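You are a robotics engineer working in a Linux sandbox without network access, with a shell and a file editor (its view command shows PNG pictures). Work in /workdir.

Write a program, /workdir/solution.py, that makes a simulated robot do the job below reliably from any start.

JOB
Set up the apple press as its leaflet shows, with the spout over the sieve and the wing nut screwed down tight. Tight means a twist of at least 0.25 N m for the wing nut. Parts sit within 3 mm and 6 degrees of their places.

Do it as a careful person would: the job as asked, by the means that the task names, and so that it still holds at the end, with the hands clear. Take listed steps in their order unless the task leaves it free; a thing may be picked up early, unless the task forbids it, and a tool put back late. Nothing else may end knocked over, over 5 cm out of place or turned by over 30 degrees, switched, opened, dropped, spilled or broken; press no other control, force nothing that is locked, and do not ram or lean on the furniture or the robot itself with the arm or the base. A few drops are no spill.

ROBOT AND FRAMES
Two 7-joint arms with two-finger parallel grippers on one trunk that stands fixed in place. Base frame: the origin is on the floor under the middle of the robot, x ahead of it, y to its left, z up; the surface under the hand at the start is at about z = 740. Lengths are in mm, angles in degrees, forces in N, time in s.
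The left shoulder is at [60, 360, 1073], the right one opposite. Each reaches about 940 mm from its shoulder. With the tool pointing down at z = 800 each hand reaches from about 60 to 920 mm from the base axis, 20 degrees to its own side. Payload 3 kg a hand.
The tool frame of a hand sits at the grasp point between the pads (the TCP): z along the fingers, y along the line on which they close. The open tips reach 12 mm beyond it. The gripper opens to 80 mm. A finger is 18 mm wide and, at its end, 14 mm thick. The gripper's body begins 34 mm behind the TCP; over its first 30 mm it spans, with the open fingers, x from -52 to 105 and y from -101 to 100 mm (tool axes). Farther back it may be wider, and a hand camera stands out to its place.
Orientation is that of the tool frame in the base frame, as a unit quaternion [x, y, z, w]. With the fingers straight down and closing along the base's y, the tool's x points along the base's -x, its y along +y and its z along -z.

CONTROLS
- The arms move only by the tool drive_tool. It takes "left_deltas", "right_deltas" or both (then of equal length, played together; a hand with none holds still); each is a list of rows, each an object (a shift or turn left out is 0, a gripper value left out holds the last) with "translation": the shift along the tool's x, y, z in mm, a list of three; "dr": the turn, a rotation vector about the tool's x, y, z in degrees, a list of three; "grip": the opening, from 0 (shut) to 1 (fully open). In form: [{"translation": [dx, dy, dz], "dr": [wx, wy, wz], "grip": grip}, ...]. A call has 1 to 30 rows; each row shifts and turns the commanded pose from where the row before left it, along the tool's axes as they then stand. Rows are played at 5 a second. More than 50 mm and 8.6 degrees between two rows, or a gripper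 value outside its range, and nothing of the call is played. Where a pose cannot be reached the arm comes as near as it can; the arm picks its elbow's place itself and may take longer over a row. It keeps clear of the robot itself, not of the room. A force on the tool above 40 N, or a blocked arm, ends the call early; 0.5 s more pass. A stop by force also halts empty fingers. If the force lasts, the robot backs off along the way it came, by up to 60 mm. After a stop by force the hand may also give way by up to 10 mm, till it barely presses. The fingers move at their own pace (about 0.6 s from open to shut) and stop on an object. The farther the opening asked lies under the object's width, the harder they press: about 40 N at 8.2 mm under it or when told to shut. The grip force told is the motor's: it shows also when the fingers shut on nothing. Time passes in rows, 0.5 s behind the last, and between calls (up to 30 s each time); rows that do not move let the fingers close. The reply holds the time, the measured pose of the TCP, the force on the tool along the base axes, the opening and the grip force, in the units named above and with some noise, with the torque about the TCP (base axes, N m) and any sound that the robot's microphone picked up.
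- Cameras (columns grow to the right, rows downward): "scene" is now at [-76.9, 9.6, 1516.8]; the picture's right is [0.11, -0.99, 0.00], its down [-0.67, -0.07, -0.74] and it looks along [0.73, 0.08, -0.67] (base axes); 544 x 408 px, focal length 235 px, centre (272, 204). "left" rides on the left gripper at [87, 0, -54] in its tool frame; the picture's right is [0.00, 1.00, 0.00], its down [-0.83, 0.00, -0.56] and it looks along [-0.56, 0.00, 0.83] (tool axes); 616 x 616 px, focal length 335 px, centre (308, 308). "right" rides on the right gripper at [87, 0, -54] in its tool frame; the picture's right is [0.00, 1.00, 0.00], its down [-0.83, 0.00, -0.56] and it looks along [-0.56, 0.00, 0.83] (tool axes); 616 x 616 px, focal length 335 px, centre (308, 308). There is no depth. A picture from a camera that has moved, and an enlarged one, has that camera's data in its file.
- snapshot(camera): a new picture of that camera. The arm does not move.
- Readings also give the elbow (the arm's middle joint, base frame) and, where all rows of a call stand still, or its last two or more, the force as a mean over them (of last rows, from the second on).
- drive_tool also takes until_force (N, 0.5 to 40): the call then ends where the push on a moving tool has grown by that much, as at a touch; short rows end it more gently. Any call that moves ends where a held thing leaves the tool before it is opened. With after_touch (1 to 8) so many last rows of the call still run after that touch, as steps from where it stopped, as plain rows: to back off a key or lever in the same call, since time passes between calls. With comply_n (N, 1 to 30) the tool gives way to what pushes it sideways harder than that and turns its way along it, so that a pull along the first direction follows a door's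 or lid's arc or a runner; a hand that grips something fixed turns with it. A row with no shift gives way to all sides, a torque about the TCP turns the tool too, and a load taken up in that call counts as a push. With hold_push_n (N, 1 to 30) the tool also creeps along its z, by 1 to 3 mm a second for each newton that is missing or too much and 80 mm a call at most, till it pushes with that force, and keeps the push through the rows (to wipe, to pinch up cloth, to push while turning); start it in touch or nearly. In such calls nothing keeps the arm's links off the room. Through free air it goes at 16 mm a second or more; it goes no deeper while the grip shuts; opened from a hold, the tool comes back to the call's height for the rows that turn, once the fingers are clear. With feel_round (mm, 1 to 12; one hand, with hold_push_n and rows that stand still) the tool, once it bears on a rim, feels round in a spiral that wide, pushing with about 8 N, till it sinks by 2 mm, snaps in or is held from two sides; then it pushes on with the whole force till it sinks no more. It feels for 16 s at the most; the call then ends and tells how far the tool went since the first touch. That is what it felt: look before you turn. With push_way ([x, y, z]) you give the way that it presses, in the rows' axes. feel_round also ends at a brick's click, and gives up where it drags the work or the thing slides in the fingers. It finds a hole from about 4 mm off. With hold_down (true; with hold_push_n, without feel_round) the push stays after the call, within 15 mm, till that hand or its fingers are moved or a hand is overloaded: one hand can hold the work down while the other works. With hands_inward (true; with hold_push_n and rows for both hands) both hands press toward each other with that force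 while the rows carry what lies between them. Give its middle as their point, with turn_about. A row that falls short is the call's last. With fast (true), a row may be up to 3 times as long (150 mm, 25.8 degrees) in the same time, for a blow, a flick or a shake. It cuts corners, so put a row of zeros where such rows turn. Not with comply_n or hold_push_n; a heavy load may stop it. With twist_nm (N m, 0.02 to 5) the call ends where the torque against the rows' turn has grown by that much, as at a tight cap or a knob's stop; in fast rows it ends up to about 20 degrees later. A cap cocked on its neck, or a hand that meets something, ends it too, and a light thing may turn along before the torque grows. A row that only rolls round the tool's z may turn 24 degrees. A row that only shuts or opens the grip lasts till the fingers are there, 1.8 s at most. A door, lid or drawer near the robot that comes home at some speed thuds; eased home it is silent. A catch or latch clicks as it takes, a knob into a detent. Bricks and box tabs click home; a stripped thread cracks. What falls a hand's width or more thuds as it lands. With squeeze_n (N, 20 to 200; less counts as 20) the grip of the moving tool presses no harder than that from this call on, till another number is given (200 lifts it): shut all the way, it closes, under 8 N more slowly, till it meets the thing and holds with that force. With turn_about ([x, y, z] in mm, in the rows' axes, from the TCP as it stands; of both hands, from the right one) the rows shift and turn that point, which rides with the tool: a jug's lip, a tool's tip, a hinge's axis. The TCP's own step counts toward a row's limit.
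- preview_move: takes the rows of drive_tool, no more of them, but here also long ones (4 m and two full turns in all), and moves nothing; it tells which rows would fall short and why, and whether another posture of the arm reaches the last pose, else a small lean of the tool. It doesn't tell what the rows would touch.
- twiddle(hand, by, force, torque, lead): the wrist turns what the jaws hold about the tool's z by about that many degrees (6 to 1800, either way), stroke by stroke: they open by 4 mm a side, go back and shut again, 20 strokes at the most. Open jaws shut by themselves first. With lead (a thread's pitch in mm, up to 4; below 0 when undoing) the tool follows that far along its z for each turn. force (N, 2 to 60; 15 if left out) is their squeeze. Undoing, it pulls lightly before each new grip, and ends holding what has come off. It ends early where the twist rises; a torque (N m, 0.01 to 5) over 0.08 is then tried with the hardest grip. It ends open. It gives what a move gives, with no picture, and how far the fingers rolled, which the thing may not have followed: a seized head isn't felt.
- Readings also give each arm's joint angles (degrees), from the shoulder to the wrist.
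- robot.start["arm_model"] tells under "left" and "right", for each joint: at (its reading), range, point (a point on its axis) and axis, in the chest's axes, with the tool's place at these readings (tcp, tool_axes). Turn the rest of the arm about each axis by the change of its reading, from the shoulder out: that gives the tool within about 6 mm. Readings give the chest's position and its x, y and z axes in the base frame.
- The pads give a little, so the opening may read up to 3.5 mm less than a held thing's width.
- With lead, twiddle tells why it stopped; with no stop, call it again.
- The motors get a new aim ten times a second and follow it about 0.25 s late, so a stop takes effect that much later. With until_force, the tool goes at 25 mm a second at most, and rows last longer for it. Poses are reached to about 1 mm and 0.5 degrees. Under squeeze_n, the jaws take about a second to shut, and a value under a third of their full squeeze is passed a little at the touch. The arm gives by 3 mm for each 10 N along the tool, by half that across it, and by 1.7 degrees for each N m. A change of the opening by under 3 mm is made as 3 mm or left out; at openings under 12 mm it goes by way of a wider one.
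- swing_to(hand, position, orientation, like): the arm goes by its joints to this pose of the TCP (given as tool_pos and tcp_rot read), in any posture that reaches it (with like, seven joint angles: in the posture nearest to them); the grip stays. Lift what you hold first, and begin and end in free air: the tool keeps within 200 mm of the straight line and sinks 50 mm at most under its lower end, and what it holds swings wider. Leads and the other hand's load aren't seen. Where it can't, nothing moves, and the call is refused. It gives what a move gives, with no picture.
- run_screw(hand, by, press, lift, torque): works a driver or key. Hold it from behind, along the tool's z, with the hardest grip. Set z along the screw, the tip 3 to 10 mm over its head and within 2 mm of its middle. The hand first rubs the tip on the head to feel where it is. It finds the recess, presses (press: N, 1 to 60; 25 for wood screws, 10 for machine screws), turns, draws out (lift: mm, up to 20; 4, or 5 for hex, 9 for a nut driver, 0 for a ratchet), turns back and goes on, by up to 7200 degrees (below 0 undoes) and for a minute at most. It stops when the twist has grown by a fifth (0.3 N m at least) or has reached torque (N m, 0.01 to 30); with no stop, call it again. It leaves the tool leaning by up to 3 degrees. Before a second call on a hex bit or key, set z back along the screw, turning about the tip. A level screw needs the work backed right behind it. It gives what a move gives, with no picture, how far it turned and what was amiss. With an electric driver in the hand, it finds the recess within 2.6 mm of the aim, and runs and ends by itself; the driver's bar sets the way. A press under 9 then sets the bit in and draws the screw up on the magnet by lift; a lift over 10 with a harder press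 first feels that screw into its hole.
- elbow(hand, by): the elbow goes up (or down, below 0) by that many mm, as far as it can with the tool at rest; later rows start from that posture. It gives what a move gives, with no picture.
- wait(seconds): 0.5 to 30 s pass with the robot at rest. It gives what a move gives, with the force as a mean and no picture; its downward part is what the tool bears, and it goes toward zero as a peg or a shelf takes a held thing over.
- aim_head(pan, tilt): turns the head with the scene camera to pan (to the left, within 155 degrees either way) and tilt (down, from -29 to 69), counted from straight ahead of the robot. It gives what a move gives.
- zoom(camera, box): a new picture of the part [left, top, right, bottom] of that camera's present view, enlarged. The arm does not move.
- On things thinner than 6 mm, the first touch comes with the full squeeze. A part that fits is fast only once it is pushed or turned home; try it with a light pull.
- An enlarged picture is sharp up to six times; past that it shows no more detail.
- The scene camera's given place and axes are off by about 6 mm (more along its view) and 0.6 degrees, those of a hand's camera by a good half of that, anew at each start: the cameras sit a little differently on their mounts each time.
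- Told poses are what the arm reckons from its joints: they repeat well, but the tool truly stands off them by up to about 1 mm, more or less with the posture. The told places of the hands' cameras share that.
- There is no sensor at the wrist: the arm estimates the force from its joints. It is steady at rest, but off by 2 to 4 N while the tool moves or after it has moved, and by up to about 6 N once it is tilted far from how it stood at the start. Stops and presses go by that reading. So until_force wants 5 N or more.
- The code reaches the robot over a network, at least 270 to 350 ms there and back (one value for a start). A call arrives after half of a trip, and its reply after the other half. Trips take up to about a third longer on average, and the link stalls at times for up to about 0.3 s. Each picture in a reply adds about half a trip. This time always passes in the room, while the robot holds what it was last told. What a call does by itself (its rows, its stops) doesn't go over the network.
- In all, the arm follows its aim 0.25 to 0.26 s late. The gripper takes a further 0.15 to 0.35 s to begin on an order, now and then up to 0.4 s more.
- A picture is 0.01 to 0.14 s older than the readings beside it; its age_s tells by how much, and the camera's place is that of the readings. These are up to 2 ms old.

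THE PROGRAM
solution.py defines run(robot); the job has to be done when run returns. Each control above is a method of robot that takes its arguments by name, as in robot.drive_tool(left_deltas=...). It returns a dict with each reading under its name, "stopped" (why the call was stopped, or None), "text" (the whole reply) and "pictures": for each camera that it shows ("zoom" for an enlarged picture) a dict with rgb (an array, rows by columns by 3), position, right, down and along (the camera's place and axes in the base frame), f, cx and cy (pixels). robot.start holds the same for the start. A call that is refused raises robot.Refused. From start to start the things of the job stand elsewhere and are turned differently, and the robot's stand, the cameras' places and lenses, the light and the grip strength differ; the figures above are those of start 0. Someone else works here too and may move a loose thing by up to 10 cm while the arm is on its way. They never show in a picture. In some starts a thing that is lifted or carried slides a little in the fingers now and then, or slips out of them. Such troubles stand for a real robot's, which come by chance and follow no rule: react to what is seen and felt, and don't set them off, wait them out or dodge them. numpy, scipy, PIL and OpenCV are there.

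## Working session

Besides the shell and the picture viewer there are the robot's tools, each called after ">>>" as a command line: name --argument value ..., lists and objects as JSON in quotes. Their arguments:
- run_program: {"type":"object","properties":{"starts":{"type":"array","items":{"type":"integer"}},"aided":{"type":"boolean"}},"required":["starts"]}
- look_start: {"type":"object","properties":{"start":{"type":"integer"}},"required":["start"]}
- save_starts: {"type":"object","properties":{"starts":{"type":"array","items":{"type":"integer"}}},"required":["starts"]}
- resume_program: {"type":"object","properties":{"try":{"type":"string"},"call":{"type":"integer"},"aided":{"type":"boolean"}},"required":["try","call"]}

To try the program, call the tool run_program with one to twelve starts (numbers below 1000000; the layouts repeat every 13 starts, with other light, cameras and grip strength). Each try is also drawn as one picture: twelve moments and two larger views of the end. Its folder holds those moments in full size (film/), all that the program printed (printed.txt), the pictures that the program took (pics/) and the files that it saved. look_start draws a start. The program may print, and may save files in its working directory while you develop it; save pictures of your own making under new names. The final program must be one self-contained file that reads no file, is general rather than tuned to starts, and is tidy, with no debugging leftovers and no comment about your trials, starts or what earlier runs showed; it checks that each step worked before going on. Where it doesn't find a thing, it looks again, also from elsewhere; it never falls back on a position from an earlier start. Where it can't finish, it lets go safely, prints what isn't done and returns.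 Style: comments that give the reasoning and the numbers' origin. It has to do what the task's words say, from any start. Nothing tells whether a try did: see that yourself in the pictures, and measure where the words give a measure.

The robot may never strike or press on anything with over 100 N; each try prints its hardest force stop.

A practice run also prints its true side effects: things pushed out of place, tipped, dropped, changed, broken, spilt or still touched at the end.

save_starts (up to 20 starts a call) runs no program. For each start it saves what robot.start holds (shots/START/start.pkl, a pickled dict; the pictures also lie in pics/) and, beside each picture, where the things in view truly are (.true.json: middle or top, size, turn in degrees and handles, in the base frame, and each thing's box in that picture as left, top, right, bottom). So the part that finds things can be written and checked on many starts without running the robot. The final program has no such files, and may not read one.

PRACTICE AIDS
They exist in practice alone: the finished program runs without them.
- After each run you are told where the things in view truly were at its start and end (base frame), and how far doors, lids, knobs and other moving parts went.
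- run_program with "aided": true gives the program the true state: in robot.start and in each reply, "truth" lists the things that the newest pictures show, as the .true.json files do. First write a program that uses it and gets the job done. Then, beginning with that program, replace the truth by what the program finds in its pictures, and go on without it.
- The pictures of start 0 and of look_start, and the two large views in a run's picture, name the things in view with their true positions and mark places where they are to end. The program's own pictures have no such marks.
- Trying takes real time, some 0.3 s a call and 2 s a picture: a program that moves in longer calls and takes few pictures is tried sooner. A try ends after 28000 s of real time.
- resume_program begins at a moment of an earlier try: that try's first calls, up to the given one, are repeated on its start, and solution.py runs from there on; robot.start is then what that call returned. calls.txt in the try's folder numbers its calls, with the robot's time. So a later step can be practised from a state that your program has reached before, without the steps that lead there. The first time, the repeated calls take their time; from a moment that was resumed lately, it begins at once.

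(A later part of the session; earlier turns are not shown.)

```bash
cd /workdir && cat src/d_vision.py
```

```text
# ======================================================================================
# Vision: colours tell where to look, and a thing's edges, fitted to the picture, tell its pose.
# ======================================================================================
class View:
    """A picture, the camera's pose, and the camera's own hand: boxes in the frame in which the camera is at `mount`."""

    def __init__(self, picture, pose, boxes=(), mount=SAME):
        self.pose, self.f = pose, picture["f"]
        self.centre = np.array([picture["cx"], picture["cy"]]) - 0.5  # pixel middles lie at half numbers
        # In logarithms, a contrast doesn't depend on the light; the 25 keeps the grain of dark places down.
        self.rgb = cv2.GaussianBlur(np.asarray(picture["rgb"], np.float32) + 25, (0, 0), 0.8)
        self.tone = np.log(self.rgb)
        self.inside = np.pad(np.ones(np.array(self.tone.shape[:2]) - 8, np.uint8), 4)
        self.hand, self.free = Shape(), self.inside.copy()  # free: the pixels that show no hand
        for box in boxes:
            self.hand.solid(rectangle(*box.T[0], *box.T[1]), *box.T[2], inv(mount))
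            cv2.fillConvexPoly(self.free, cv2.convexHull(self.project(grid(*box.T), mount).round().astype(np.int32)), 0)
        green = self.tone[..., 1] - self.tone[..., [0, 2]].mean(2) > 0.05
        green &= self.tone[..., 1] - self.tone[..., 0] > 0.05
        relative = self.tone - np.median(self.tone[green] if green.any() else self.tone[0], axis=0)
        self.colours = np.dstack([relative[..., [0, 2]] - relative[..., [1]], relative.mean(2)])

    @property
    def eye(self):
        return self.pose[:3, 3]

    def project(self, points, pose=None):
        local = apply(inv(self.pose if pose is None else pose), points)
        return local[..., :2] / np.maximum(local[..., 2:], 1.0) * self.f + self.centre

    def pixel_size(self, point):
        return max(apply(inv(self.pose), point)[2], 20.0) / self.f

    def sample(self, image, pixels):
        u, v = np.moveaxis(np.rint(pixels).astype(int), -1, 0)
        return image[np.clip(v, 0, image.shape[0] - 1), np.clip(u, 0, image.shape[1] - 1)]

    def sees(self, points):
        return self.sample(self.free, self.project(points)) > 0

    def shows(self, colour, points):
        values = self.sample(self.colours, self.project(points))
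        return ((values > colour[0]) & (values < colour[1])).all(-1)


def outline(shape, T, view, others=()):
    """The edges of a shape at T that show in the view, with the things `others` in the way: their points,
    their normals in the picture, how plainly each shows, and which are drawn lines."""
    E = shape.edges
    points = apply(T, E[:, :3])
    along, face_a, face_b = (E[:, k:k + 3] @ T[:3, :3].T for k in (3, 6, 9))
    sight = unit(view.eye - points)
    front_a, front_b, rod = (face_a * sight).sum(1) > 0, (face_b * sight).sum(1) > 0, ~face_a.any(1)
    # A rounded edge shows where the line of sight grazes it, or, between two visible faces, at its middle.
    grazed = (front_a ^ front_b) | rod
    outward = unit(np.cross(along, sight))
    outward *= np.where((outward * (face_a + face_b)).sum(1) < 0, -1, 1)[:, None]
    points = points + E[:, 12:13] * np.where(grazed[:, None], outward, unit(face_a + face_b))
    shown = (front_a | front_b | rod) & (view.sample(view.inside, view.project(points)) > 0)
    for thing, pose in ((view.hand, view.pose), (shape, T), *others):
        shown[shown] = ~thing.hides(pose, points[shown], view.eye)
    points, drawn = points[shown], E[shown, 13] > 0
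    tangent = view.project(points + along[shown] * 0.1) - view.project(points)
    foreshortening = norm(np.cross(along[shown], sight[shown]))
    return points, unit(tangent[:, ::-1] * (1, -1)), np.where(grazed[shown] | drawn, 1.0, 0.4) * foreshortening, drawn


def edge_count(shape, T, views, others=()):
    return sum(len(outline(shape, T, view, others)[0]) for view in views)


def nearest_edges(view, pixels, normals, drawn, reach):
    """Searches along each normal, reach pixels each way, for a step of colour (or a red line): its offset and strength."""
    offsets = span(reach.max() + 3, 0.5)
    profile = 0
    for aside in (-1.5, 0, 1.5):
        at = pixels + aside * normals[:, ::-1] * (1, -1) * ~drawn[:, None]
        at = (at[:, None] + normals[:, None] * offsets[:, None]).astype(np.float32)
        profile = profile + cv2.remap(view.rgb, at[..., 0], at[..., 1], cv2.INTER_LINEAR,
                                      borderMode=cv2.BORDER_REPLICATE) / 3
    profile = profile / profile.mean(1, keepdims=True)  # not logarithms: they would shift a blurred edge
    change = profile[:, 6:-4] - profile[:, 4:-6]
    grey = change.mean(2, keepdims=True)
    step = np.sqrt(grey[..., 0] ** 2 + 4 * ((change - grey) ** 2).sum(2))  # hue counts double: shadows have little
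    red = profile[..., 0] - profile[..., 1]
    strength = np.where(drawn[:, None], np.maximum(2 * red[:, 5:-5] - red[:, :-10] - red[:, 10:], 0), step)
    offsets, middle = offsets[6:-6], strength[:, 1:-1]
    near = np.abs(offsets) / reach[:, None]
    peaks = (middle >= strength[:, 2:]) & (middle > strength[:, :-2]) & (near <= 1)
    merit = peaks * np.sqrt(middle) * np.exp(-1.4 * near ** 2)
    best = merit.argmax(1)
    a, b, c = (strength[np.arange(len(best)), best + k] for k in range(3))
    return offsets[best] + 0.25 * (a - c) / np.minimum(a - 2 * b + c, -1e-6), b * (merit.max(1) > 0)


def adjust(scene, spread, windows):
    """Robust least squares on edges.  scene(x) lists (shape, pose, view, camera pose, things in the way); x starts
    at 0 and is expected within spread; windows are the shrinking distances (mm) within which edges are looked for.
    Returns x and the share of the edges in view that were found where the fit has them."""
    spread = np.array(spread, float)
    x, share = np.zeros(len(spread)), 0.0
    for window in windows:
        found, expected = {}, 0.0
        for k, (shape, T, view, camera, others) in enumerate(scene(x)):
            view.pose = camera
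            points, normals, weights, drawn = outline(shape, T, view, others)
            if len(points) < 8:
                continue
            size, pixels = view.pixel_size(points.mean(0)), view.project(points)
            # Where a thing has drawn lines, its other edges are lumpy cloth: four times less exact.
            loose = np.where(drawn | ~shape.edges[:, 13].any(), 1.0, 4.0)
            reach = np.maximum(2, np.maximum(window, 0.6 * loose) / size)
            offsets, strength = nearest_edges(view, pixels, normals, drawn, reach)
            real = strength > 0.03  # the grain stays under this
            found[k] = [v[real] for v in (apply(inv(T), points), pixels + normals * offsets[:, None],
                                          normals * (size / loose[:, None]), weights,
                                          np.full(len(points), max(0.5, 0.6 * size)))]
            expected += weights[real | (view.sample(view.rgb, pixels).min(1) < 265)].sum()  # glare swallows edges
        if not found:
            return x, 0.0

        def misfit(x):
            return np.concatenate([((view.project(apply(T, found[k][0]), camera) - found[k][1]) * found[k][2]).sum(1)
                                   for k, (_, T, view, camera, _) in enumerate(scene(x)) if k in found])

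        weights, allowed = (np.concatenate([entry[k] for entry in found.values()]) for k in (3, 4))
        errors = misfit(x)
        J = np.stack([(misfit(x + step) - errors) / 0.01 for step in 0.01 * np.eye(len(x))], 1)
        for _ in range(3):
            w = weights / 0.3 ** 2 / (1 + (errors / (0.25 * window)) ** 2)  # an edge is good to 0.3 mm
            step = np.linalg.solve(J.T @ (J * w[:, None]) + np.diag(spread ** -2), J.T @ (errors * w) + x / spread ** 2)
            x, errors = x - step, errors - J @ step
        share = weights[np.abs(errors) < allowed].sum() / (expected + 4)  # a few edges prove little
    return x, share


def fit(shape, T, views, spread, others=(), frame=None, windows=(2.5, 1.5, 1.0, 0.7)):
    """Refines a pose.  spread: how far it may be off, along and about the axes of `frame` (level, if left out)."""
    frame = shift(*T[:3, 3]) if frame is None else frame
    local = inv(frame) @ T

    def scene(x):
        return [(shape, frame @ nudged(SAME, x) @ local, view, view.pose, others) for view in views]

    x, share = adjust(scene, spread, windows)
    return scene(x)[0][1], share


def contrast_met(shape, poses, shifts, view, cell, others=(), most=200):
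    """For each of the poses and each of its shifts: how much contrast up to `most` of the shape's edge points meet,
    in the picture scaled to cell mm a pixel."""
    shifts = np.broadcast_to(shifts, (len(poses), *shifts.shape[-2:]))
    middles = view.project(apply(poses[0], shape.middle) + shifts[0])
    size = view.pixel_size(apply(poses[0], shape.middle) + shifts[0].mean(0))
    margin = (1.3 * shape.radius + 25) / size
    low, high = (np.clip(v, 0, view.tone.shape[1::-1]).astype(int) for v in (middles.min(0) - margin, middles.max(0) + margin))
    scores = np.zeros(shifts.shape[:2])
    if (high - low).min() < 24:
        return scores
    scale = min(1.0, size / cell)
    small = cv2.resize(view.tone[low[1]:high[1], low[0]:high[0]], None, fx=scale, fy=scale, interpolation=cv2.INTER_AREA)
    small = cv2.GaussianBlur(small, (0, 0), 0.6)
    down, right = np.gradient(small + (small - small.mean(2, keepdims=True)), axis=(0, 1))
    # Eight maps of the contrast across each direction, less that along it, and a ninth of red lines.
    maps = [norm(right * c + down * s) for c, s in arc(1.0, count=16)[:8].astype(np.float32)]
    maps = [np.maximum(maps[k] - maps[k - 4], 0) for k in range(8)]
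    red = small[..., 0] - small[..., 1]
    maps.append(3 * np.maximum(red - cv2.GaussianBlur(red, (0, 0), 3), 0))
    maps = np.stack([cv2.GaussianBlur(m / (m + 0.08), (0, 0), 0.8) for m in maps])
    maps[:, [0, -1]] = maps[:, :, [0, -1]] = 0
    for k, T in enumerate(poses):
        points, normals, weights, drawn = (v[::1 + len(v) // most] for v in outline(shape, T, view, others))
        layer = np.where(drawn, 8, np.rint(np.arctan2(normals[:, 1], normals[:, 0]) * 8 / np.pi).astype(int) % 8)
        pixels = (view.project(points + shifts[k][:, None]) - low + 0.5) * scale
        u, v = np.moveaxis(np.clip(pixels, 0, np.array(maps.shape[:0:-1]) - 1).astype(int), -1, 0)
        scores[k] = maps[layer, v, u] @ np.sqrt(weights) / (np.sqrt(weights).sum() + most / 20)
    return scores


def scan(shape, poses, shifts, views, cell, others=(), handicap=0.0):
    """Tries each of the poses with each of the shifts, and returns the one whose edges meet the most contrast."""
    scores = sum(contrast_met(shape, poses, shifts, view, cell, others) for view in views) - handicap
    i, j = np.unravel_index(scores.argmax(), scores.shape)
    return shift(*shifts[j]) @ poses[i]


def spun(kind, T, rotvecs):
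    """The pose turned about the thing's middle by each of the rotation vectors.
    The pan turns about its hub: its rim then scores the same at every angle, and the spout decides."""
    about = shift(*apply(T, kind.shape.middle * (0, 0, 1) if kind is PAN else kind.shape.middle))
    return [about @ turn(rotvec) @ inv(about) @ T for rotvec in rotvecs]


def locate(kind, T, views, within, turned, others=(), rise=0.05):
    """The pose of a thing that rests within so many mm and degrees of T, and the share of its edges found."""
    stages = [(max(1.0, within / 10), within, turned)]
    if stages[0][0] > 1.0 or kind is BAG:
        stages.append((0.5, 3.0, 7.0) if kind is BAG else (1.0, 4.0, 9.0))  # the seam's zigzag is fine
    for cell, within, turned in stages:
        poses = spun(kind, T, np.outer(span(min(turned, kind.period / 2), 3.0 * cell), EZ))
        steps = span(within, 1.5 * cell)
        T = scan(kind.shape, poses, grid(steps, steps, [0]), views[:1], cell, others)
    return fit(kind.shape, T, views, (3, 3, rise, 0.01, 0.01, 5 if kind.period else 0.01), others)


CELL = 4.0  # mm, of the maps of the table
AREA = np.arange(360, 1120, CELL), np.arange(-800, 800, CELL)  # what the two hands can reach of it, and a margin


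def colour_map(colour, height, views):
    """For each cell of the level cut at this height: the share of the views in which it has that colour."""
    cells = grid(*AREA, [TABLE_Z + height])
    seen = np.array([view.sees(cells) for view in views])
    share = (np.array([view.shows(colour, cells) for view in views]) & seen).sum(0) / np.maximum(seen.sum(0), 1)
    return share.reshape(len(AREA[0]), -1).astype(np.float32)


def table_map(views):
    """The cells of the table top: the convex hull of its large green patches."""
    green = ndimage.binary_opening(colour_map(TABLE_COLOUR, 0, views) > 0.6, np.ones((7, 7)))
    top = np.zeros(green.shape, np.uint8)
    if green.any():
        cv2.fillConvexPoly(top, cv2.convexHull(np.argwhere(green)[:, ::-1].astype(np.int32)), 1)
    return top > 0


def likely_places(kind, views, where, known, number):
    """Poses on the cells `where`, and off the known things, at which the kind's footprint fits a patch of its colour.
    The best come first."""
    patch = colour_map(kind.colour, kind.cut, views)
    rest = shift(*-apply(kind.rest, kind.shape.middle)[:2]) @ kind.rest
    skin = apply(rest, kind.shape.skin)
    half = int(norm(skin[:, :2]).max() / CELL) + 4
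    angles = np.arange(0, kind.period, 15) if kind.period > 90 else [0]
    scores = []
    for angle in angles:
        inside, hull = np.zeros((2, 2 * half + 1, 2 * half + 1), np.uint8)
        at = np.rint(apply(turn(angle * EZ), skin)[:, 1::-1] / CELL + half).astype(np.int32)
        inside[at[:, 1], at[:, 0]] = 1
        inside = cv2.morphologyEx(inside, cv2.MORPH_CLOSE, np.ones((3, 3), np.uint8))
        cv2.fillConvexPoly(hull, cv2.convexHull(at), 1)
        around = cv2.dilate(hull, np.ones((7, 7), np.uint8)) - hull
        scores.append(cv2.filter2D(patch, -1, (inside / inside.sum() - around / around.sum()).astype(np.float32)))
    best = np.max(scores, 0) * where
    peaks = np.argwhere((best == ndimage.maximum_filter(best, 9)) & (best > 0.1))
    poses = (flat_pose(AREA[0][i], AREA[1][j], TABLE_Z, angles[np.argmax([s[i, j] for s in scores])]) @ rest
             for i, j in sorted(peaks, key=lambda at: -best[tuple(at)]))
    return list(itertools.islice((T for T in poses if not overlaps(kind, T, known, 0.3)), number))


def best_views(kind, T, views, others):
    """The views that show much of a thing at T from near by, the best first."""
    def merit(view):
        return edge_count(kind.shape, T, [view], others) / norm(view.eye - T[:3, 3]) ** 0.5

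    merits = [merit(view) for view in views]
    return [views[k] for k in np.argsort(merits)[::-1] if merits[k] > 0.5 * max(merits)]


def colour_share(kind, T, views):
    """How much of a thing at T has its kind's colour."""
    points = apply(T, kind.shape.skin[::5] * 0.95 + kind.shape.middle * 0.05)
    return np.mean([view.shows(kind.colour, points)[view.sees(points)].mean() for view in views])


def detect(kind, views, where, known, number, together=3, rise=0.05):
    """Up to `number` poses of things of this kind that rest on the table and aren't among the known (shape, pose)."""
    found = []
    for T in likely_places(kind, views, where, known, number + 2):
        others = [(shape, pose) for shape, pose in known if norm(pose[:3, 3] - T[:3, 3]) < 300]
        good = best_views(kind, T, views, others)[:together]
        if good:
            T, share = locate(kind, T, good, 18, 180, others, rise)
            found.append((share * min(1.0, 2 * colour_share(kind, T, good)), T))
    poses = []
    for share, T in sorted(found, key=lambda entry: -entry[0]):
        if share > 0.42 and not overlaps(kind, T, known + [(kind.shape, pose) for pose in poses], 0.05):
            poses.append(T)
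    return poses[:number]


def attitudes(kind, tilts):
    """A thing's turns, 22.5 degrees apart, that tilt it by these angles from the way it rests."""
    round_ = kind.period < 90 or kind is PAN
    turns = []
    for tilt in tilts:
        count = max(1, round(16 * np.sin(np.radians(tilt))))
        for own in [0] if round_ else np.arange(count) * 360 / count:
            T = turn(tilt * EX) @ turn(own * EZ) @ kind.rest
            if lean_of(kind, righted(kind, T)) > tilt - 1:  # otherwise a smaller tilt looks the same
                turns += [turn(yaw * EZ) @ T for yaw in ([0] if round_ and count == 1 else np.arange(0, 360, 22.5))]
    return turns


def find_fallen(kind, views, spot, known, tilts):
    """A thing that has come to lie within 150 mm of the spot, on the table or on known things, tilted by about one
    of these angles.  Returns its pose and how well the views bear it out (0 to 1)."""
    shape, step, half = kind.shape, 8.0, 36
    heights = np.full((2 * half + 1,) * 2, TABLE_Z)
    for other, pose in known:
        points = apply(pose, other.skin[other.skin[:, 2] < 81])  # nothing stays on the spindle's tip
        at = np.clip(np.rint((points[:, :2] - spot[:2]) / step).astype(int) + half, 0, 2 * half)
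        np.maximum.at(heights, tuple(at.T), points[:, 2])

    def coloured(points):
        return np.mean([view.shows(kind.colour, points) for view in views], 0)

    # Only the 500 places that show its colour best are tried; the beaker has none, and gets the nearest.
    cells = grid(span(18, 1), span(18, 1)).astype(int) + half
    ground = np.c_[spot[:2] + (cells - half) * step, heights[tuple(cells.T)]]
    promise = coloured(ground[:, None] + grid(span(12, 12), span(12, 12), [8, 24])).mean(1) - norm(cells - half) / 100
    cells, ground = (v[np.argsort(-promise)[:500]] for v in (cells, ground))
    poses, shifts, colours = [], [], []
    for T in attitudes(kind, tilts):
        points = (shape.skin[::1 + len(shape.skin) // 240] - shape.middle) @ T[:3, :3].T
        under = cells[:, None] + np.rint(0.85 * points[:, :2] / step).astype(int)  # 0.85: room to slide into a gap
        middles = np.c_[ground[:, :2], (heights[under[..., 0], under[..., 1]] - points[:, 2]).max(1)]
        poses.append(shift(*middles[0] - apply(T, shape.middle)) @ T)
        shifts.append(middles - middles[0])
        colours.append(coloured(middles[:, None] + 0.85 * points[::10]).mean(1))
    if not poses:
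        return None, 0.0
    shifts = np.array(shifts)
    scores = np.mean([contrast_met(shape, poses, shifts, view, 3.5, most=80) for view in views], 0) + 0.15 * np.array(colours)
    turns = np.array(poses)[:, :3, :3]
    found = []
    for enough in (0.85, 0.8, 0.7, 0.65, 0.6, 0.6, 0.6, 0.6):
        i, j = np.unravel_index(scores.argmax(), scores.shape)
        found.append(settle(kind, shift(*shifts[i, j]) @ poses[i], views, known))
        alike = np.einsum("nij,ij->n", turns, turns[i]) > 1 + 2 * np.cos(np.radians(35))
        scores[np.ix_(alike, norm(ground - ground[j]) < 25)] = 0
        if max(merit for _, merit in found) > enough:
            break
    return max(found, key=lambda entry: entry[1])


def settle(kind, T, views, known):
    """Refines a pose that may be off by 12 mm and 12 degrees in every way.  Returns it, and how well it is borne out."""
    others = [(shape, pose) for shape, pose in known if norm(pose[:2, 3] - T[:2, 3]) < 220]
    for cell in (2.4, 1.2, 0.6)[:3 if kind is BAG else 2]:  # the seam's zigzag is fine
        poses = spun(kind, T, grid(*[span(4 * cell, 4 * cell)] * 3))
        T = scan(kind.shape, poses, grid(*[span(4 * cell, 1.33 * cell)] * 3), views, cell, others)
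        if kind in (PAN, CAGE):  # where the spout or the slats are
            angles = span(kind.period / 2 if cell > 2 else 9, 2 * cell)
            T = scan(kind.shape, spun(kind, T, np.outer(angles, T[:3, 2])), np.zeros((1, 3)), views, cell, others)
    T, share = fit(kind.shape, T, views, (4, 4, 4, 6, 6, 6), others, windows=(3.5, 2.5, 1.5, 1.0, 0.7))
    T = righted(kind, T)
    if lean_of(kind, T) < 6 and abs(apply(T, kind.shape.skin)[:, 2].min() - TABLE_Z) < 5:  # it rests on the table
        resting = T @ inv(kind.rest)
        T = fit(kind.shape, flat_pose(*resting[:2, 3], TABLE_Z, yaw_of(resting)) @ kind.rest, views, (2, 2, 0.05, 0.01, 0.01, 3), others)[0]
    # What is mostly hidden, or lies inside another thing, fits by chance.
    shown, whole = (edge_count(kind.shape, T, views, hiding) for hiding in (others, ()))
    if overlaps(kind, T, others, 0.15, -2) or apply(T, kind.shape.skin)[:, 2].min() < TABLE_Z - 5:
        return T, 0.0
    return T, share * min(1.0, 2 * shown / max(whole, 1))


def overlaps(kind, T, things, share, gap=2.0):
    points = apply(T, kind.shape.skin[::3])
    return any((shape.distance(pose, points) < gap).mean() > share for shape, pose in things if shape.solids)


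def calibrate(shots, stand):
    """Where a hand camera truly sits, from its shots (view, tool pose) of the stand, which is roughly at `stand`.
    Returns the camera's pose in the tool's frame, the stand's pose and the share of edges found."""
    def solution(x):
        return CAMERA @ nudged(SAME, x[:6]), nudged(stand, np.r_[x[6:9], 0, 0, x[9]])

    def scene(x):
        mount, T = solution(x)
        return [(STAND.shape, T, view, shift(*wobble) @ tool @ mount, ())
                for (view, tool), wobble in zip(shots, x[10:].reshape(-1, 3))]

    # The task's figures: the mount is off by some 4 mm and 0.4 degrees, and the arm errs a little in each posture.
    spread = [4, 4, 4, 0.5, 0.5, 0.5, 8, 8, 0.3, 2] + [0.3] * 3 * len(shots)
    x, share = adjust(scene, spread, (12, 9, 7, 5, 4, 3, 2, 1.5, 1, 0.7))
    return *solution(x), share


def find_leaflet(views):
    """The leaflet's pose, or None.  It faces the robot, so its foot is a line with white behind and green in front."""
    white, green = colour_map(LEAFLET_COLOUR, 0, views), colour_map(TABLE_COLOUR, 0, views)
    found = []
    for yaw in span(30, 2):
        behind, before = strips = np.zeros((2, 131, 131), np.float32)
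        for strip, (x0, x1) in zip(strips, ((2, 24), (-24, -2))):
            corners = rectangle(x0, x1, -210, 210) @ turn(-yaw * EZ)[:2, :2]
            cv2.fillConvexPoly(strip, np.rint(corners[:, ::-1] / CELL + 65).astype(np.int32), 1)
            strip /= strip.sum()
        score = sum(cv2.filter2D(colour, -1, weights, borderType=cv2.BORDER_CONSTANT)
                    for colour, weights in ((white, 2 * behind - before), (green, before - behind)))
        i, j = np.unravel_index(score.argmax(), score.shape)
        found.append((score[i, j], flat_pose(AREA[0][i], AREA[1][j], TABLE_Z, yaw) @ shift(96.5)))
    score, pose = max(found, key=lambda entry: entry[0])
    return pose if score > 1.8 else None  # a perfect foot scores 3


def clutter(views, top, known):
    """Points on whatever else stands on the table (the leaflet, fruit), and a fence along its far edges.

    A spot in the air is free if any view shows the green table behind it; it is taken if a view shows
    something there that is neither the table nor a known thing, and it stands on other such spots."""
    leaflet = [(LEAFLET_SHAPE, pose) for pose in [find_leaflet(views)] if pose is not None]
    xs, ys, zs = AREA[0][::3], AREA[1][::3], TABLE_Z + np.arange(36, 320, 12)
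    spots = grid(xs, ys, zs)
    free, strange = np.zeros((2, len(spots)), bool)
    for view in views:
        unknown = view.free.copy()
        for shape, pose in known + leaflet:
            pixels = view.project(apply(pose, shape.skin))
            if np.abs(pixels).max() < 3000:  # not behind the camera
                cv2.fillConvexPoly(unknown, cv2.convexHull(pixels.astype(np.int32)), 0)
        free |= view.shows(TABLE_COLOUR, spots) & view.sees(spots)
        strange |= view.sample(cv2.erode(unknown, np.ones((9, 9), np.uint8)), view.project(spots)) > 0
    free, strange = (v.reshape(len(xs), len(ys), -1) for v in (free, strange))
    top = top[::3, ::3]
    base = ndimage.binary_opening(strange[..., 0] & ~free[..., 0] & ndimage.binary_erosion(top, iterations=3))
    taken = np.logical_and.accumulate(~free, axis=2) & base[..., None]
    taken &= ~ndimage.binary_erosion(taken)
    # Beyond the table there may be walls, except toward the robot.
    fence = ndimage.binary_dilation(top, iterations=3) & ~ndimage.binary_dilation(top, iterations=2)
    fence &= np.arange(len(xs))[:, None] > np.argwhere(top)[:, 0].min() + 8
    taken[..., ::2] |= fence[..., None]
    return np.vstack([spots[taken.ravel()]] + [apply(pose, shape.skin) for shape, pose in leaflet])
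```

```bash
cd /workdir && cat src/e_arm.py
```

```text
# ======================================================================================
# The arms.
# ======================================================================================
DOWN = pose_of([-EX, EY, -EZ])  # the tool with its fingers straight down, closing along y
CAMERA = pose_of([EY, (-0.8269, 0, -0.5624), (-0.5624, 0, 0.8269)], (86.6, 0, -53.5))  # as told, in the tool's frame
FULL_OPENING = 80.0


def hand_boxes(opening):
    """The gripper as boxes (low and high corner) in the tool's frame: the task's figures, refined by pictures."""
    boxes = [((-19, -101, -50), (19, 101, -34)), ((-25, -101, -75), (25, 101, -50)),  # the body, wider farther back
             ((-31, -101, -108), (31, 101, -75)), ((-53, -17, -87), (-18, 17, -46)),  # and the box on its side
             ((74, -14, -86), (110, 14, -49)), ((18, -7, -86), (74, 7, -56))]  # the camera and its stalk
    for sign in (1, -1):  # each finger: its end, and the root that slants outward
        for half_width, inner, outer, z0, z1 in ((8.75, 0, 14, -6, 12), (10.5, 1, 20, -20, -6), (10.5, 1, 26, -34, -20)):
            y0, y1 = sorted((sign * (opening / 2 + inner), sign * (opening / 2 + outer)))
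            boxes.append(((-half_width, y0, z0), (half_width, y1, z1)))
    return np.array(boxes, float)


def hand_view(picture, tool, mount, opening):
    """The view of a hand camera.  Its own fingers and the body's lower end hide a part of it."""
    return View(picture, tool @ mount, hand_boxes(opening)[[0, 6, 7, 8, 9, 10, 11]] + [[-1.2], [1.2]], mount)


class Chain:
    """An arm's joints, for many postures at once."""

    def __init__(self, model, chest):
        self.told = np.array(model["at"], float)
        self.low, self.high = np.array(model["range"], float).T
        self.points = apply(chest, model["point"])
        self.axes = unit(np.array(model["axis"]) @ chest[:3, :3].T)
        self.tool = chest @ pose_of(model["tool_axes"], model["tcp"])

    def forward(self, q):
        """Each joint's point and axis, and the tool's pose."""
        angles = np.radians(q - self.told)[:, :, None, None]
        T, points, axes = np.tile(SAME, (len(q), 1, 1)), [], []
        for k, (point, axis) in enumerate(zip(self.points, self.axes)):
            points.append(T[:, :3, :3] @ point + T[:, :3, 3])
            axes.append(T[:, :3, :3] @ axis)
            K = np.array([[0, -axis[2], axis[1]], [axis[2], 0, -axis[0]], [-axis[1], axis[0], 0]])
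            joint = np.tile(SAME, (len(q), 1, 1))
            joint[:, :3, :3] += np.sin(angles[:, k]) * K + (1 - np.cos(angles[:, k])) * (K @ K)
            joint[:, :3, 3] = point - joint[:, :3, :3] @ point
            T = T @ joint
        return np.stack(points, 1), np.stack(axes, 1), T @ self.tool

    def solve(self, poses, q, rounds):
        """Damped least squares from the postures q on, with a weak pull toward the elbow standing up.
        The last joint is left unbounded.  Returns the postures and how far (mm) each still falls short."""
        lever = 250.0  # mm that weigh as much as a radian
        for _ in range(rounds + 1):
            points, axes, tool = self.forward(q)
            error = np.c_[(poses - tool)[:, :3, 3] / lever, np.radians(rotvec_of(poses @ inv(tool)))]
            J = np.concatenate([np.cross(axes, tool[:, None, :3, 3] - points) / lever, axes], 2)
            pull = -np.radians(q) * (0, 0, 0.1, 0, 0.05, 0, 0)
            rest = error - np.einsum("nji,nj->ni", J, pull)
            step = pull + (J @ np.linalg.solve(J.transpose(0, 2, 1) @ J + 1e-3 * np.eye(6), rest[..., None]))[..., 0]
            q = q + np.degrees(step * np.minimum(1, 0.4 / np.maximum(np.abs(step).max(1, keepdims=True), 1e-9)))
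            q[:, :6] = np.clip(q[:, :6], self.low[:6] + 3, self.high[:6] - 3)
        return q, norm(error) * lever

    def postures(self, poses):
        """The posture that the robot will about take at each pose, and how strained it is (inf: out of reach)."""
        def heading_of(v):
            return np.degrees(np.arctan2(v[..., 1], v[..., 0]))

        # The search starts from the told posture, swung toward the pose and rolled like it.
        q = np.tile(self.told, (len(poses), 1))
        swing = heading_of(poses[:, :3, 3] - self.points[0]) - heading_of(self.tool[:3, 3] - self.points[0])
        q[:, 0] += swing * np.sign(self.axes[0, 2])
        quaternion = Rotation.from_matrix((poses @ inv(self.tool))[:, :3, :3]).as_quat()
        q[:, 6] += (2 * np.degrees(np.arctan2(quaternion[:, 2], quaternion[:, 3])) - swing) * np.sign(self.axes[6, 2])
        q, short = self.solve(poses, q, 22)
        middle = (self.low[6] + self.high[6]) / 2
        q[:, 6] = wrap(q[:, 6] - middle) + middle
        room = np.minimum(q - self.low, self.high - q)
        room[:, 3] = np.minimum(room[:, 3], q[:, 3] - 27)  # at 27 degrees the elbow is straight
        strain = (np.maximum(0, 1 - room / 40) ** 2).sum(1) * 2 + (q[:, 4] / 120) ** 2 + ((q[:, 6] - middle) / 400) ** 2
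        return q, np.where((short < 1.5) & (room.min(1) > 6) & (room[:, 6] > 12), strain, np.inf)


class Trouble(Exception):
    """Something is not as planned: look again and plan anew."""


class Link:
    """The robot, with its latest readings."""

    def __init__(self, robot):
        self.robot = robot
        self.readings = dict(robot.start)

    def call(self, control, **arguments):
        reply = getattr(self.robot, control)(**arguments)
        self.readings.update(reply)
        return reply


class Arm:
    def __init__(self, link, side):
        self.link, self.side = link, side
        self.sign = 1 if side == "left" else -1
        start = link.robot.start
        self.chain = Chain(start["arm_model"][side], pose_of(start["chest axes"], start["chest position"]))
        self.shoulder = self.chain.points[0]
        self.home = shift(450, self.sign * 400, 1110) @ DOWN  # above all things, and out of the other arm's way
        self.mount, self.offset = CAMERA, np.zeros(3)  # the camera on the hand; its told place against the tool's
        self.stand = None  # the stand's pose as this arm reckons it
        self.held = self.grasp = self.grip = None  # the thing in the hand, how it was taken, its pose in the tool's frame

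    def reading(self, name):
        return np.array(self.link.readings[f"{self.side}_{name}"], float)

    @property
    def pose(self):
        return pose_of(Rotation.from_quat(self.reading("tcp_rot")).as_matrix().T, self.reading("tool_pos"))

    @property
    def opening(self):
        return float(self.reading("opening"))

    @property
    def holding(self):
        """Whether the thing is still between the fingers.  The pads give by up to 3.5 mm."""
        return self.opening > max(self.grasp.width - 6, 0.8)

    @property
    def free_roll(self):
        """How far the last joint lets the hand turn clockwise and back, with 14 degrees to spare."""
        q7 = self.reading("joint angles")[6]
        room = self.chain.high[6] - q7 - 14, q7 - self.chain.low[6] - 14
        return room if self.chain.axes[6] @ self.chain.tool[:3, 2] > 0 else room[::-1]

    def spheres(self, q):
        """The arm from the gripper's neck to the elbow as balls: their middles for each posture, and their radii.
        The forearm's bar and the wrist's lobe stand out toward the robot's middle."""
        points, axes, tool = self.chain.forward(q)
        neck = [(0, 0, -150), (0, 0, -200), (0, 0, -245), (55, 0, -125), (-55, 0, -125)]
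        wrist, back, inward = points[:, 4], self.sign * axes[:, 4], -self.sign * axes[:, 5]
        forearm = [(0, 0), (0, 75), (60, 85), (120, 80), (170, 10), (240, 0), (310, 0)]
        middles = [tool[:, :3, :3] @ p + tool[:, :3, 3] for p in neck]
        middles += [wrist + a * back + b * inward for a, b in forearm] + [points[:, 3]]
        return np.stack(middles, 1), np.array([48, 48, 48, 28, 28, 60, 58, 42, 42, 62, 62, 62, 78])

    def drive(self, poses, speed=45.0, spin=8.0, opening=None, rest=0, **options):
        """Goes through the poses, by at most speed mm and spin degrees a row, then stands still for rest rows.
        Returns why the robot stopped early, or None."""
        rows, last = [], self.pose
        for goal in poses:
            start, step = last, difference(goal, last)
            count = int(max(1, np.ceil(norm(step[:3]) / speed), np.ceil(norm(step[3:]) / spin)))
            for k in range(1, count + 1):
                here = nudged(start, step * k / count)
                delta, last = inv(last) @ here, here
                rows.append({"translation": delta[:3, 3].tolist(), "dr": rotvec_of(delta).tolist()})
        return self.play(rows, opening, rest, **options)

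    @property
    def drift(self):
        """Wide turns of the hand let the shoulder drift from the posture that the plans reckon with: by so many degrees."""
        return np.abs(self.reading("joint angles") - self.planned_posture())[:3].max()

    def planned_posture(self):
        return self.chain.postures(self.pose[None])[0][0]

    def raise_elbow(self):
        sunk = self.chain.forward(self.planned_posture()[None])[0][0, 3, 2] - self.reading("elbow")[2]
        if sunk > 15:
            self.link.call("elbow", hand=self.side, by=float(sunk))

    def regain_posture(self):
        """The hand may stray by 200 mm meanwhile, so this is done at home alone."""
        try:
            self.link.call("swing_to", hand=self.side, position=self.reading("tool_pos").tolist(),
                           orientation=self.reading("tcp_rot").tolist(), like=self.planned_posture().tolist())
        except self.link.robot.Refused:
            self.raise_elbow()

    def roll(self, angle, spin=24.0, **options):
        """Turns the hand about its own z: clockwise, seen from above."""
        count = int(abs(angle) / spin) + 1
        return self.play([{"dr": [0.0, 0.0, angle / count]} for _ in range(count)], **options)

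    def play(self, rows, opening=None, rest=0, **options):
        rows = rows + [{"translation": [0.0, 0.0, 0.0]} for _ in range(rest)]
        if opening is not None:
            rows[0]["grip"] = float(np.clip(opening / FULL_OPENING, 0, 1))
        for first in range(0, len(rows), 30):  # a call takes 30 rows
            stopped = self.link.call("drive_tool", **{f"{self.side}_deltas": rows[first:first + 30]}, **options)["stopped"]
            if self.held and not self.holding:
                raise Trouble(f"a {self.held.kind.name} slipped out of the fingers")
            if stopped:
                return stopped
        return None
```

```bash
cd /workdir && cat src/f_plan.py
```

```text
# ======================================================================================
# Grasps, the leaflet's steps, and the choice of hand, grasp and route.
# ======================================================================================
Grasp = namedtuple("Grasp", "pose width gap cost")  # the tool in the part's frame; gap: air beside each finger


def pinch(x, y, tips, angle, lean, width, cost=0.0, gap=5.0, floor=3.0):
    """A grasp from above with the pads' middle over (x, y) and the fingertips at the height `tips`, but their
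    corners not under `floor`.  The camera is toward `angle`, and the hand leans away from it."""
    T = turn((angle - 180) * EZ) @ turn(lean * EY) @ DOWN
    tips = max(tips, floor + 8.75 * abs(T[2, 0]))  # a finger is 17.5 wide and reaches 12 beyond the TCP
    T[:3, 3] = x - 3 * T[0, 2], y - 3 * T[1, 2], tips - 12 * T[2, 2]
    return Grasp(T, width, gap, cost + (lean / 60) ** 2)


def opening_for(grasp):
    return min(grasp.width + 2 * grasp.gap, FULL_OPENING)


def grasps_of(kind):
    """The ways to hold a part.  Beside the spindle only some leave room for the gripper's body (202 long, 38 thick):
    the planner finds out which.  Costly ones hold less well and serve to bring a part within reach."""
    leans, both = (-40, -30, -15, 0, 15, 25, 35, 45), (0, 180)
    if kind is BEAKER:
        return [pinch(0, 0, 35, 0, lean, 56) for lean in leans]
    if kind is SIEVE:  # by the collar, above the beaker's rim
        return [pinch(0, 0, 19.5, 0, lean, 58) for lean in leans]
    if kind is PLATE:
        return [pinch(0, 0, 0, 0, lean, 30, floor=9) for lean in leans]
    if kind is CAGE:  # by the wall; the body has to lean past the spindle and still clear the rim
        return [pinch(58.8, side * -2, 69, side * 90, lean, 8, gap=7) for side in (1, -1) for lean in (42, 48)]
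    if kind is PAN:  # by the rim between the lugs; by the spout, its weight may turn it between the pads
        return [pinch(*arc(75.3, at, at, 1)[0], 0, at + side, lean, 3.3, gap=6, floor=6)
                for at in (70, 90, 110, 160, 180, 200, 250, 270, 290) for side in (90, -90) for lean in (0, 25, 40, 47)]
    if kind is BAG:  # from the flat side to the round one, or else by a tip, with one finger in the notch
        return ([pinch(x, 25.7, 56, angle, lean, 48, 0.01 * abs(x)) for x in (-27, -23, 23, 27) for angle in both for lean in leans] +
                [pinch(x, y, 54, side * 90, side * lean, 41.5, 3.0, gap=3.9)
                 for x in (-31.7, 31.7) for side in (1, -1) for lean, y in ((15, -5), (28, -5.5), (42, -6))])
    if kind is BOARD:  # by the batten, across or end to end
        return ([pinch(x, 29.25, 0, angle, lean, 16, 0.01 * abs(x), floor=16.5)
                 for x in (-24, 0, 24) for angle in both for lean in leans] +
                [pinch(0, 29.25, 0, angle, lean, 68, 0.2, floor=16.5) for angle in (90, -90) for lean in leans])
    if kind is BLOCK:
        return [pinch(x, 0, 0, 0, lean, 20, 0.01 * abs(x), gap=4.5) for x in (-32, -26, 0, 26, 32) for lean in leans]
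    # The nut lies on its side.  A wing is taken from its sloping lower edge to the corner opposite (19.4 degrees
    # off the axis), which leaves the hole free.
    lying = [pinch(side * 30.7, 7.15, 6.5, angle + side * 19.4, lean, 27) for side in (1, -1) for angle in both for lean in leans]
    return [grasp._replace(pose=inv(NUT.rest) @ grasp.pose) for grasp in lying]


def spare_grasps_of(kind):
    """Grasps from all sides, for a part that has fallen over."""
    def all_round(point, axis, width, gap=4.0):
        closing = pose_of([np.roll(axis, -1), axis, np.roll(axis, 1)], point)
        return [Grasp(closing @ turn(angle * EY) @ shift(z=-3), width, gap, 1.0) for angle in range(0, 360, 15)]

    lines = {
        BEAKER.name: [((0, 0, z), EY, 56) for z in (15, 25, 35)],
        SIEVE.name: [((0, 0, 22), EY, 58), ((0, 0, 8), EY, 47)],
        PAN.name: [((89, 0, z), EY, 24) for z in (7, 15)] + [((x, y, 14), axis, 3.3, 6.0) for x, y, axis in
                                                             ((0, 75.3, EY), (0, -75.3, EY), (-75.3, 0, EX))],
        CAGE.name: [((58.8, 0, z), EX, 8) for z in (6, 74)],
        BAG.name: [((x, 25.7, z), EY, 48) for x in (-25, 25) for z in (14, 36, 58)] +
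                  [((x, y, 36), EZ, 72) for x, y in ((-33, 16), (0, 36), (33, 16))],
        BOARD.name: [((x, 25, 7), EY, 48) for x in (-25, 25)] + [((x, 10, 7), EZ, 14) for x in (-40, 40)] +
                    [((x, 29.25, 25), EY, 16) for x in (-24, 24)],
        BLOCK.name: [((x, 0, 10), axis, 20) for x in (0, 32) for axis in (EY, EZ)],
        PLATE.name: [((0, 0, 2.5), EY, 76, 2.0), ((0, 0, 14), EY, 30), ((28, 0, 3), EZ, 6)],
        NUT.name: [((0, 0, z), EY, 30) for z in (12, 22)] + [((x, 0, 27), EY, 7.2) for x in (-31, 31)],
    }
    return [grasp for line in lines[kind.name] for grasp in all_round(*line)]


def presses_of(kind):
    """The shut fingers just over a part's top, to drag it where no grasp fits."""
    tops = {BLOCK.name: [(0, 0, 20), (32, 0, 20)],
            BOARD.name: [(0, 29.25, 32), (-40, 12, 14), (40, 12, 14), (0, 46, 14)],
            NUT.name: [(0, 0, 30)], BAG.name: [(0, 33, 72), (-24, 20, 72), (24, 20, 72)]}
    leans = [(0, 0), *itertools.product((20, 32, 44), (0, -30, 30)), *itertools.product((20, 32), (-60, 60)), (20, 90), (20, -90)]
    presses = []
    for top, angle, (lean, roll) in itertools.product(tops.get(kind.name, ()), range(0, 360, 15), leans):
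        T = turn(angle * EZ) @ turn(lean * EY) @ DOWN @ turn(roll * EZ)
        lowest = np.r_[-np.sign(T[2, :2].round(6)) * (8.75, 14), 12]  # the fingertips' face, edge or corner that touches
        T[:3, 3] = top + 2 * EZ - apply(T, lowest)
        presses.append(Grasp(inv(kind.rest) @ T, 0, 0, (lean / 60) ** 2 + abs(roll) / 60))
    return presses


# The leaflet's steps, part by part.  `place` is in the stand's frame; the heights add up from the parts' sizes.  `entry`
# is how far above its place a part is still clear of what it has to go into, `over` of everything.  A bag ends 8 below
# the cage's rim, where no finger fits, and so slides the last `drop` by itself.  The nut slips 9 onto the spindle
# before its thread takes.
Step = namedtuple("Step", "kind place entry over drop")
STEPS = (
    Step(BEAKER, shift(RING_X, 0, 18), 11, 70, 0),
    Step(SIEVE, shift(RING_X, 0, 49.7), 23, 55, 0),
    Step(PAN, flat_pose(0, 0, 80, 180), 192, 215, 0),
    Step(CAGE, shift(z=83.3), 25, 212, 0),
    *(Step(BAG, flat_pose(0, 0, 83.3, yaw), 86, 212, 32) for yaw in (90, -90)),
    *(Step(BOARD, flat_pose(0, 0, 155.2, yaw), 20, 140, 0) for yaw in (90, -90)),
    *(Step(BLOCK, shift(0, y, 187.2), 8, 108, 0) for y in (23, -23)),
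    *(Step(BLOCK, flat_pose(x, 0, 207.2, 90), 8, 88, 0) for x in (23, -23)),
    Step(PLATE, shift(z=227.2), 44, 68, 0),
    Step(NUT, shift(z=257), 15, 39, 0),
)
LOOK_HEIGHT = 90.0  # from so far above its grasp, the hand's camera has a whole part in view
BACK_OFF = 50.0  # a hand that points sideways leaves a part backward, by so much


class Thing:
    def __init__(self, kind, pose=None):
        self.kind, self.pose = kind, pose

    @property
    def points(self):
        return apply(self.pose, self.kind.shape.skin)

    @property
    def middle(self):
        return apply(self.pose, self.kind.shape.middle)


class Room:
    """What is in the way, as points, and the cells of the table top."""

    def __init__(self, points, top=None):
        self.points, self.tree, self.top = points, cKDTree(points), top

    @cached_property
    def edge_map(self):
        return CELL * (ndimage.distance_transform_edt(np.pad(self.top, 1))[1:-1, 1:-1] - ndimage.distance_transform_edt(~self.top))

    def inside_edge(self, points):
        """How far inside the table's edge the points are."""
        cells = (points[:, :2] - (AREA[0][0], AREA[1][0])) / CELL
        return ndimage.map_coordinates(self.edge_map, cells.T, order=1, mode="nearest")

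    def around_hand(self, T, opening):
        """The air (mm) around the fingers and around the rest of the gripper."""
        boxes = hand_boxes(opening)
        near = self.points[self.tree.query_ball_point(apply(T, (15, 0, -50)), 175)]
        local = apply(inv(T), near)[:, None]
        air = norm(np.maximum(np.maximum(boxes[:, 0] - local, local - boxes[:, 1]), 0)).min(0, initial=60.0)
        lowest = (boxes * T[2, :3]).min(1).sum(1) + T[2, 3] - TABLE_Z
        air = np.minimum(air, lowest)
        return air[6:].min(), air[:6].min()

    def air_on_way(self, T, opening, lift):
        """The least air around the fingers and the gripper between T and `lift` above it, or None if it is too little."""
        fingers, body = np.inf, np.inf
        for height in [h for h in (0, 12, 30, 55, 85, 120, 160) if h < lift] + [lift]:
            fingers, body = np.minimum((fingers, body), self.around_hand(raised(T, height), opening))
            if fingers < 0.8 or body < 3:
                return None
        return fingers, body

    def around_arm(self, arm, q):
        middles, radii = arm.spheres(q)
        return (np.minimum(self.tree.query(middles)[0], middles[..., 2] - TABLE_Z) - radii).min(1)

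    def around_points(self, points):
        return min(self.tree.query(points, distance_upper_bound=60)[0].min(), points[:, 2].min() - TABLE_Z)


def clear_of(kind, grasps):
    """Those grasps with which the hand can come straight down on a resting part without touching it."""
    rest = raised(kind.rest, TABLE_Z)
    room = Room(apply(rest, kind.shape.skin))
    return [grasp for grasp in grasps if room.air_on_way(rest @ grasp.pose, opening_for(grasp), LOOK_HEIGHT)]


GRASPS = {kind.name: clear_of(kind, grasps_of(kind)) for kind in PARTS}
ALL_GRASPS = {kind.name: GRASPS[kind.name] + spare_grasps_of(kind) for kind in PARTS}
PRESSES = {kind.name: presses_of(kind) for kind in PARTS}


def turns_of(kind, pose):
    """The poses, turned about its own axis, at which a part looks and serves as at this one."""
    if kind is NUT:
        angles = np.arange(0, 360, 15) if np.array_equal(pose[2, :3].round(3), EZ) else [0]
    else:
        angles = np.arange(0, 360, kind.period or 15)
    return [pose @ turn(angle * EZ) for angle in angles]


def rate_grasps(arm, grasps, poses, lift, room):
    """For each grasp: the least cost of having the hand on a part at one of these poses, and up to `lift` above it
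    (inf if it can't be had), and the pose at which that cost is met."""
    tools = np.array(poses)[None] @ np.array([grasp.pose for grasp in grasps])[:, None]
    costs = np.full(tools.shape[:2], np.inf)
    # Low down and leaning by over 60 degrees, the gripper's body would lie on the table.
    likely = tools[..., 2, 2] < np.where(tools[..., 2, 3] < TABLE_Z + 150, -0.49, 0.3)
    likely &= norm(tools[..., :2, 3] - arm.shoulder[:2]) < 930
    if likely.any():
        stages = [tools[likely], raised(tools[likely], lift)]
        if stages[0][:, 2, 2].max() > -0.49:
            stages.append(stages[1] @ shift(z=-BACK_OFF))
        q, strain = arm.chain.postures(np.concatenate(stages))
        low, high = np.split(q, len(stages))[:2]
        air = np.min([room.around_arm(arm, low + wrap(high - low) * part) for part in (0, 0.5, 1)], 0)
        costs[likely] = strain.reshape(len(stages), -1).max(0) + np.where(air < 10, np.inf, 2 * np.maximum(0, 1 - air / 50) ** 2)
    best, best_pose = np.full(len(grasps), np.inf), [poses[0]] * len(grasps)
    for i, grasp in enumerate(grasps):
        for j in np.argsort(costs[i]):
            if costs[i, j] >= best[i]:
                break
            air = room.air_on_way(tools[i, j], opening_for(grasp), lift)
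            cost = costs[i, j] + max(0, 1 - air[0] / 3) ** 2 + 2 * max(0, 1 - air[1] / 16) ** 2 if air else np.inf
            if cost < best[i]:
                best[i], best_pose[i] = cost, poses[j]
    return best, best_pose


def sweep(A, B, laps=0, bow=(0.0, 0.0, 0.0)):
    """Poses from A to B, a row apart, off the straight line by `bow` in the middle.
    What turns about the vertical does so the short way round, plus `laps`."""
    quaternion = Rotation.from_matrix((B @ inv(A))[:3, :3]).as_quat()
    twist = wrap(2 * np.degrees(np.arctan2(quaternion[2], quaternion[3]))) + 360 * laps
    swing, move, bow = rotvec_of(turn(-twist * EZ) @ B @ inv(A)), B[:3, 3] - A[:3, 3], np.array(bow)
    count = int(max(np.hypot(twist, norm(swing)) / 7.9, np.hypot(norm(move), np.pi * norm(bow)) / 40)) + 1
    poses = []
    for part in np.arange(1, count + 1) / count:
        T = turn(part * twist * EZ) @ turn(part * swing) @ A
        T[:3, 3] = A[:3, 3] + part * move + np.sin(np.pi * part) * bow
        poses.append(T)
    return poses


def find_route(arm, start, q7, goal, opening, room, load=None):
    """Poses that take the hand up, across and down to the goal, or None.  `load` are the points of a held part in
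    the tool's frame."""
    def air_at(T):
        return min(*room.around_hand(T, opening), np.inf if load is None else room.around_points(apply(T, load)))

    def roomy(T, ends):
        """The way across keeps 22 mm of air, since the arm lags and cuts corners; toward a tighter end, down to 8."""
        return air_at(T) > min(22, *(max(8, air - 1) + 0.15 * norm(difference(T, end) * (1, 1, 1, 2, 2, 2)) for end, air in ends))

    def cost(way):
        """Low and short ways come first, and those from which a load that slips would stay on the table."""
        height, bow = way
        risk = 0.0
        if load is not None:
            parts, (a, b) = np.linspace(0, 1, 9)[:, None], (apply(T, load.mean(0)) for T in (start, goal))
            inside = room.inside_edge(a + parts * (b - a) + np.sin(np.pi * parts) * bow)
            risk = np.maximum(np.minimum(120, inside[0] + parts[:, 0] * (inside[-1] - inside[0])) - inside, 0).max()
        return height + 0.6 * norm(bow) + bow[2] / 4 + 8 * risk

    heights = {max(TABLE_Z + z, min(start[2, 3], goal[2, 3])) for z in (0, 95, 130, 190, 260, 330, 400)}
    # A bow toward the shoulder gets round the spindle and keeps a leaning hand within reach; one upward gets over it.
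    inward = unit((arm.shoulder - (start + goal)[:3, 3] / 2) * (1, 1, 0))
    aside = unit(np.cross(EZ, goal[:3, 3] - start[:3, 3]))
    bows = [pull * inward + hump * EZ for pull in (0, 130, 260) for hump in (0, 90)] + [by * aside for by in (-160, -80, 80, 160)]
    for height, bow in sorted(itertools.product(heights, bows), key=cost):
        A, B = (raised(T, max(0.0, height - T[2, 3])) for T in (start, goal))
        ends = [(T, air_at(T)) for T in (A, B)]
        for laps in (0, -1, 1) if min(air for _, air in ends) > 8 else ():
            up, across, down = sweep(start, A), sweep(A, B, laps, bow), sweep(B, goal)
            if not all(roomy(T, ends) for T in across) or not all(min(room.around_hand(T, opening)) > 0.5 for T in down):
                continue
            way = up + across + down
            q, strain = arm.chain.postures(np.array(way))
            q[:, 6] = np.unwrap(np.r_[q7, q[:, 6]], period=360)[1:]
            if q[len(up):, 6].min() < arm.chain.low[6] + 6 or q[len(up):, 6].max() > arm.chain.high[6] - 6:
                continue
            smooth = np.abs(np.diff(q, axis=0)).max() < 40
            if smooth and np.isfinite(strain[len(up):]).all() and room.around_arm(arm, q[len(up):]).min() > 5:
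                return way
            break
    return None
```

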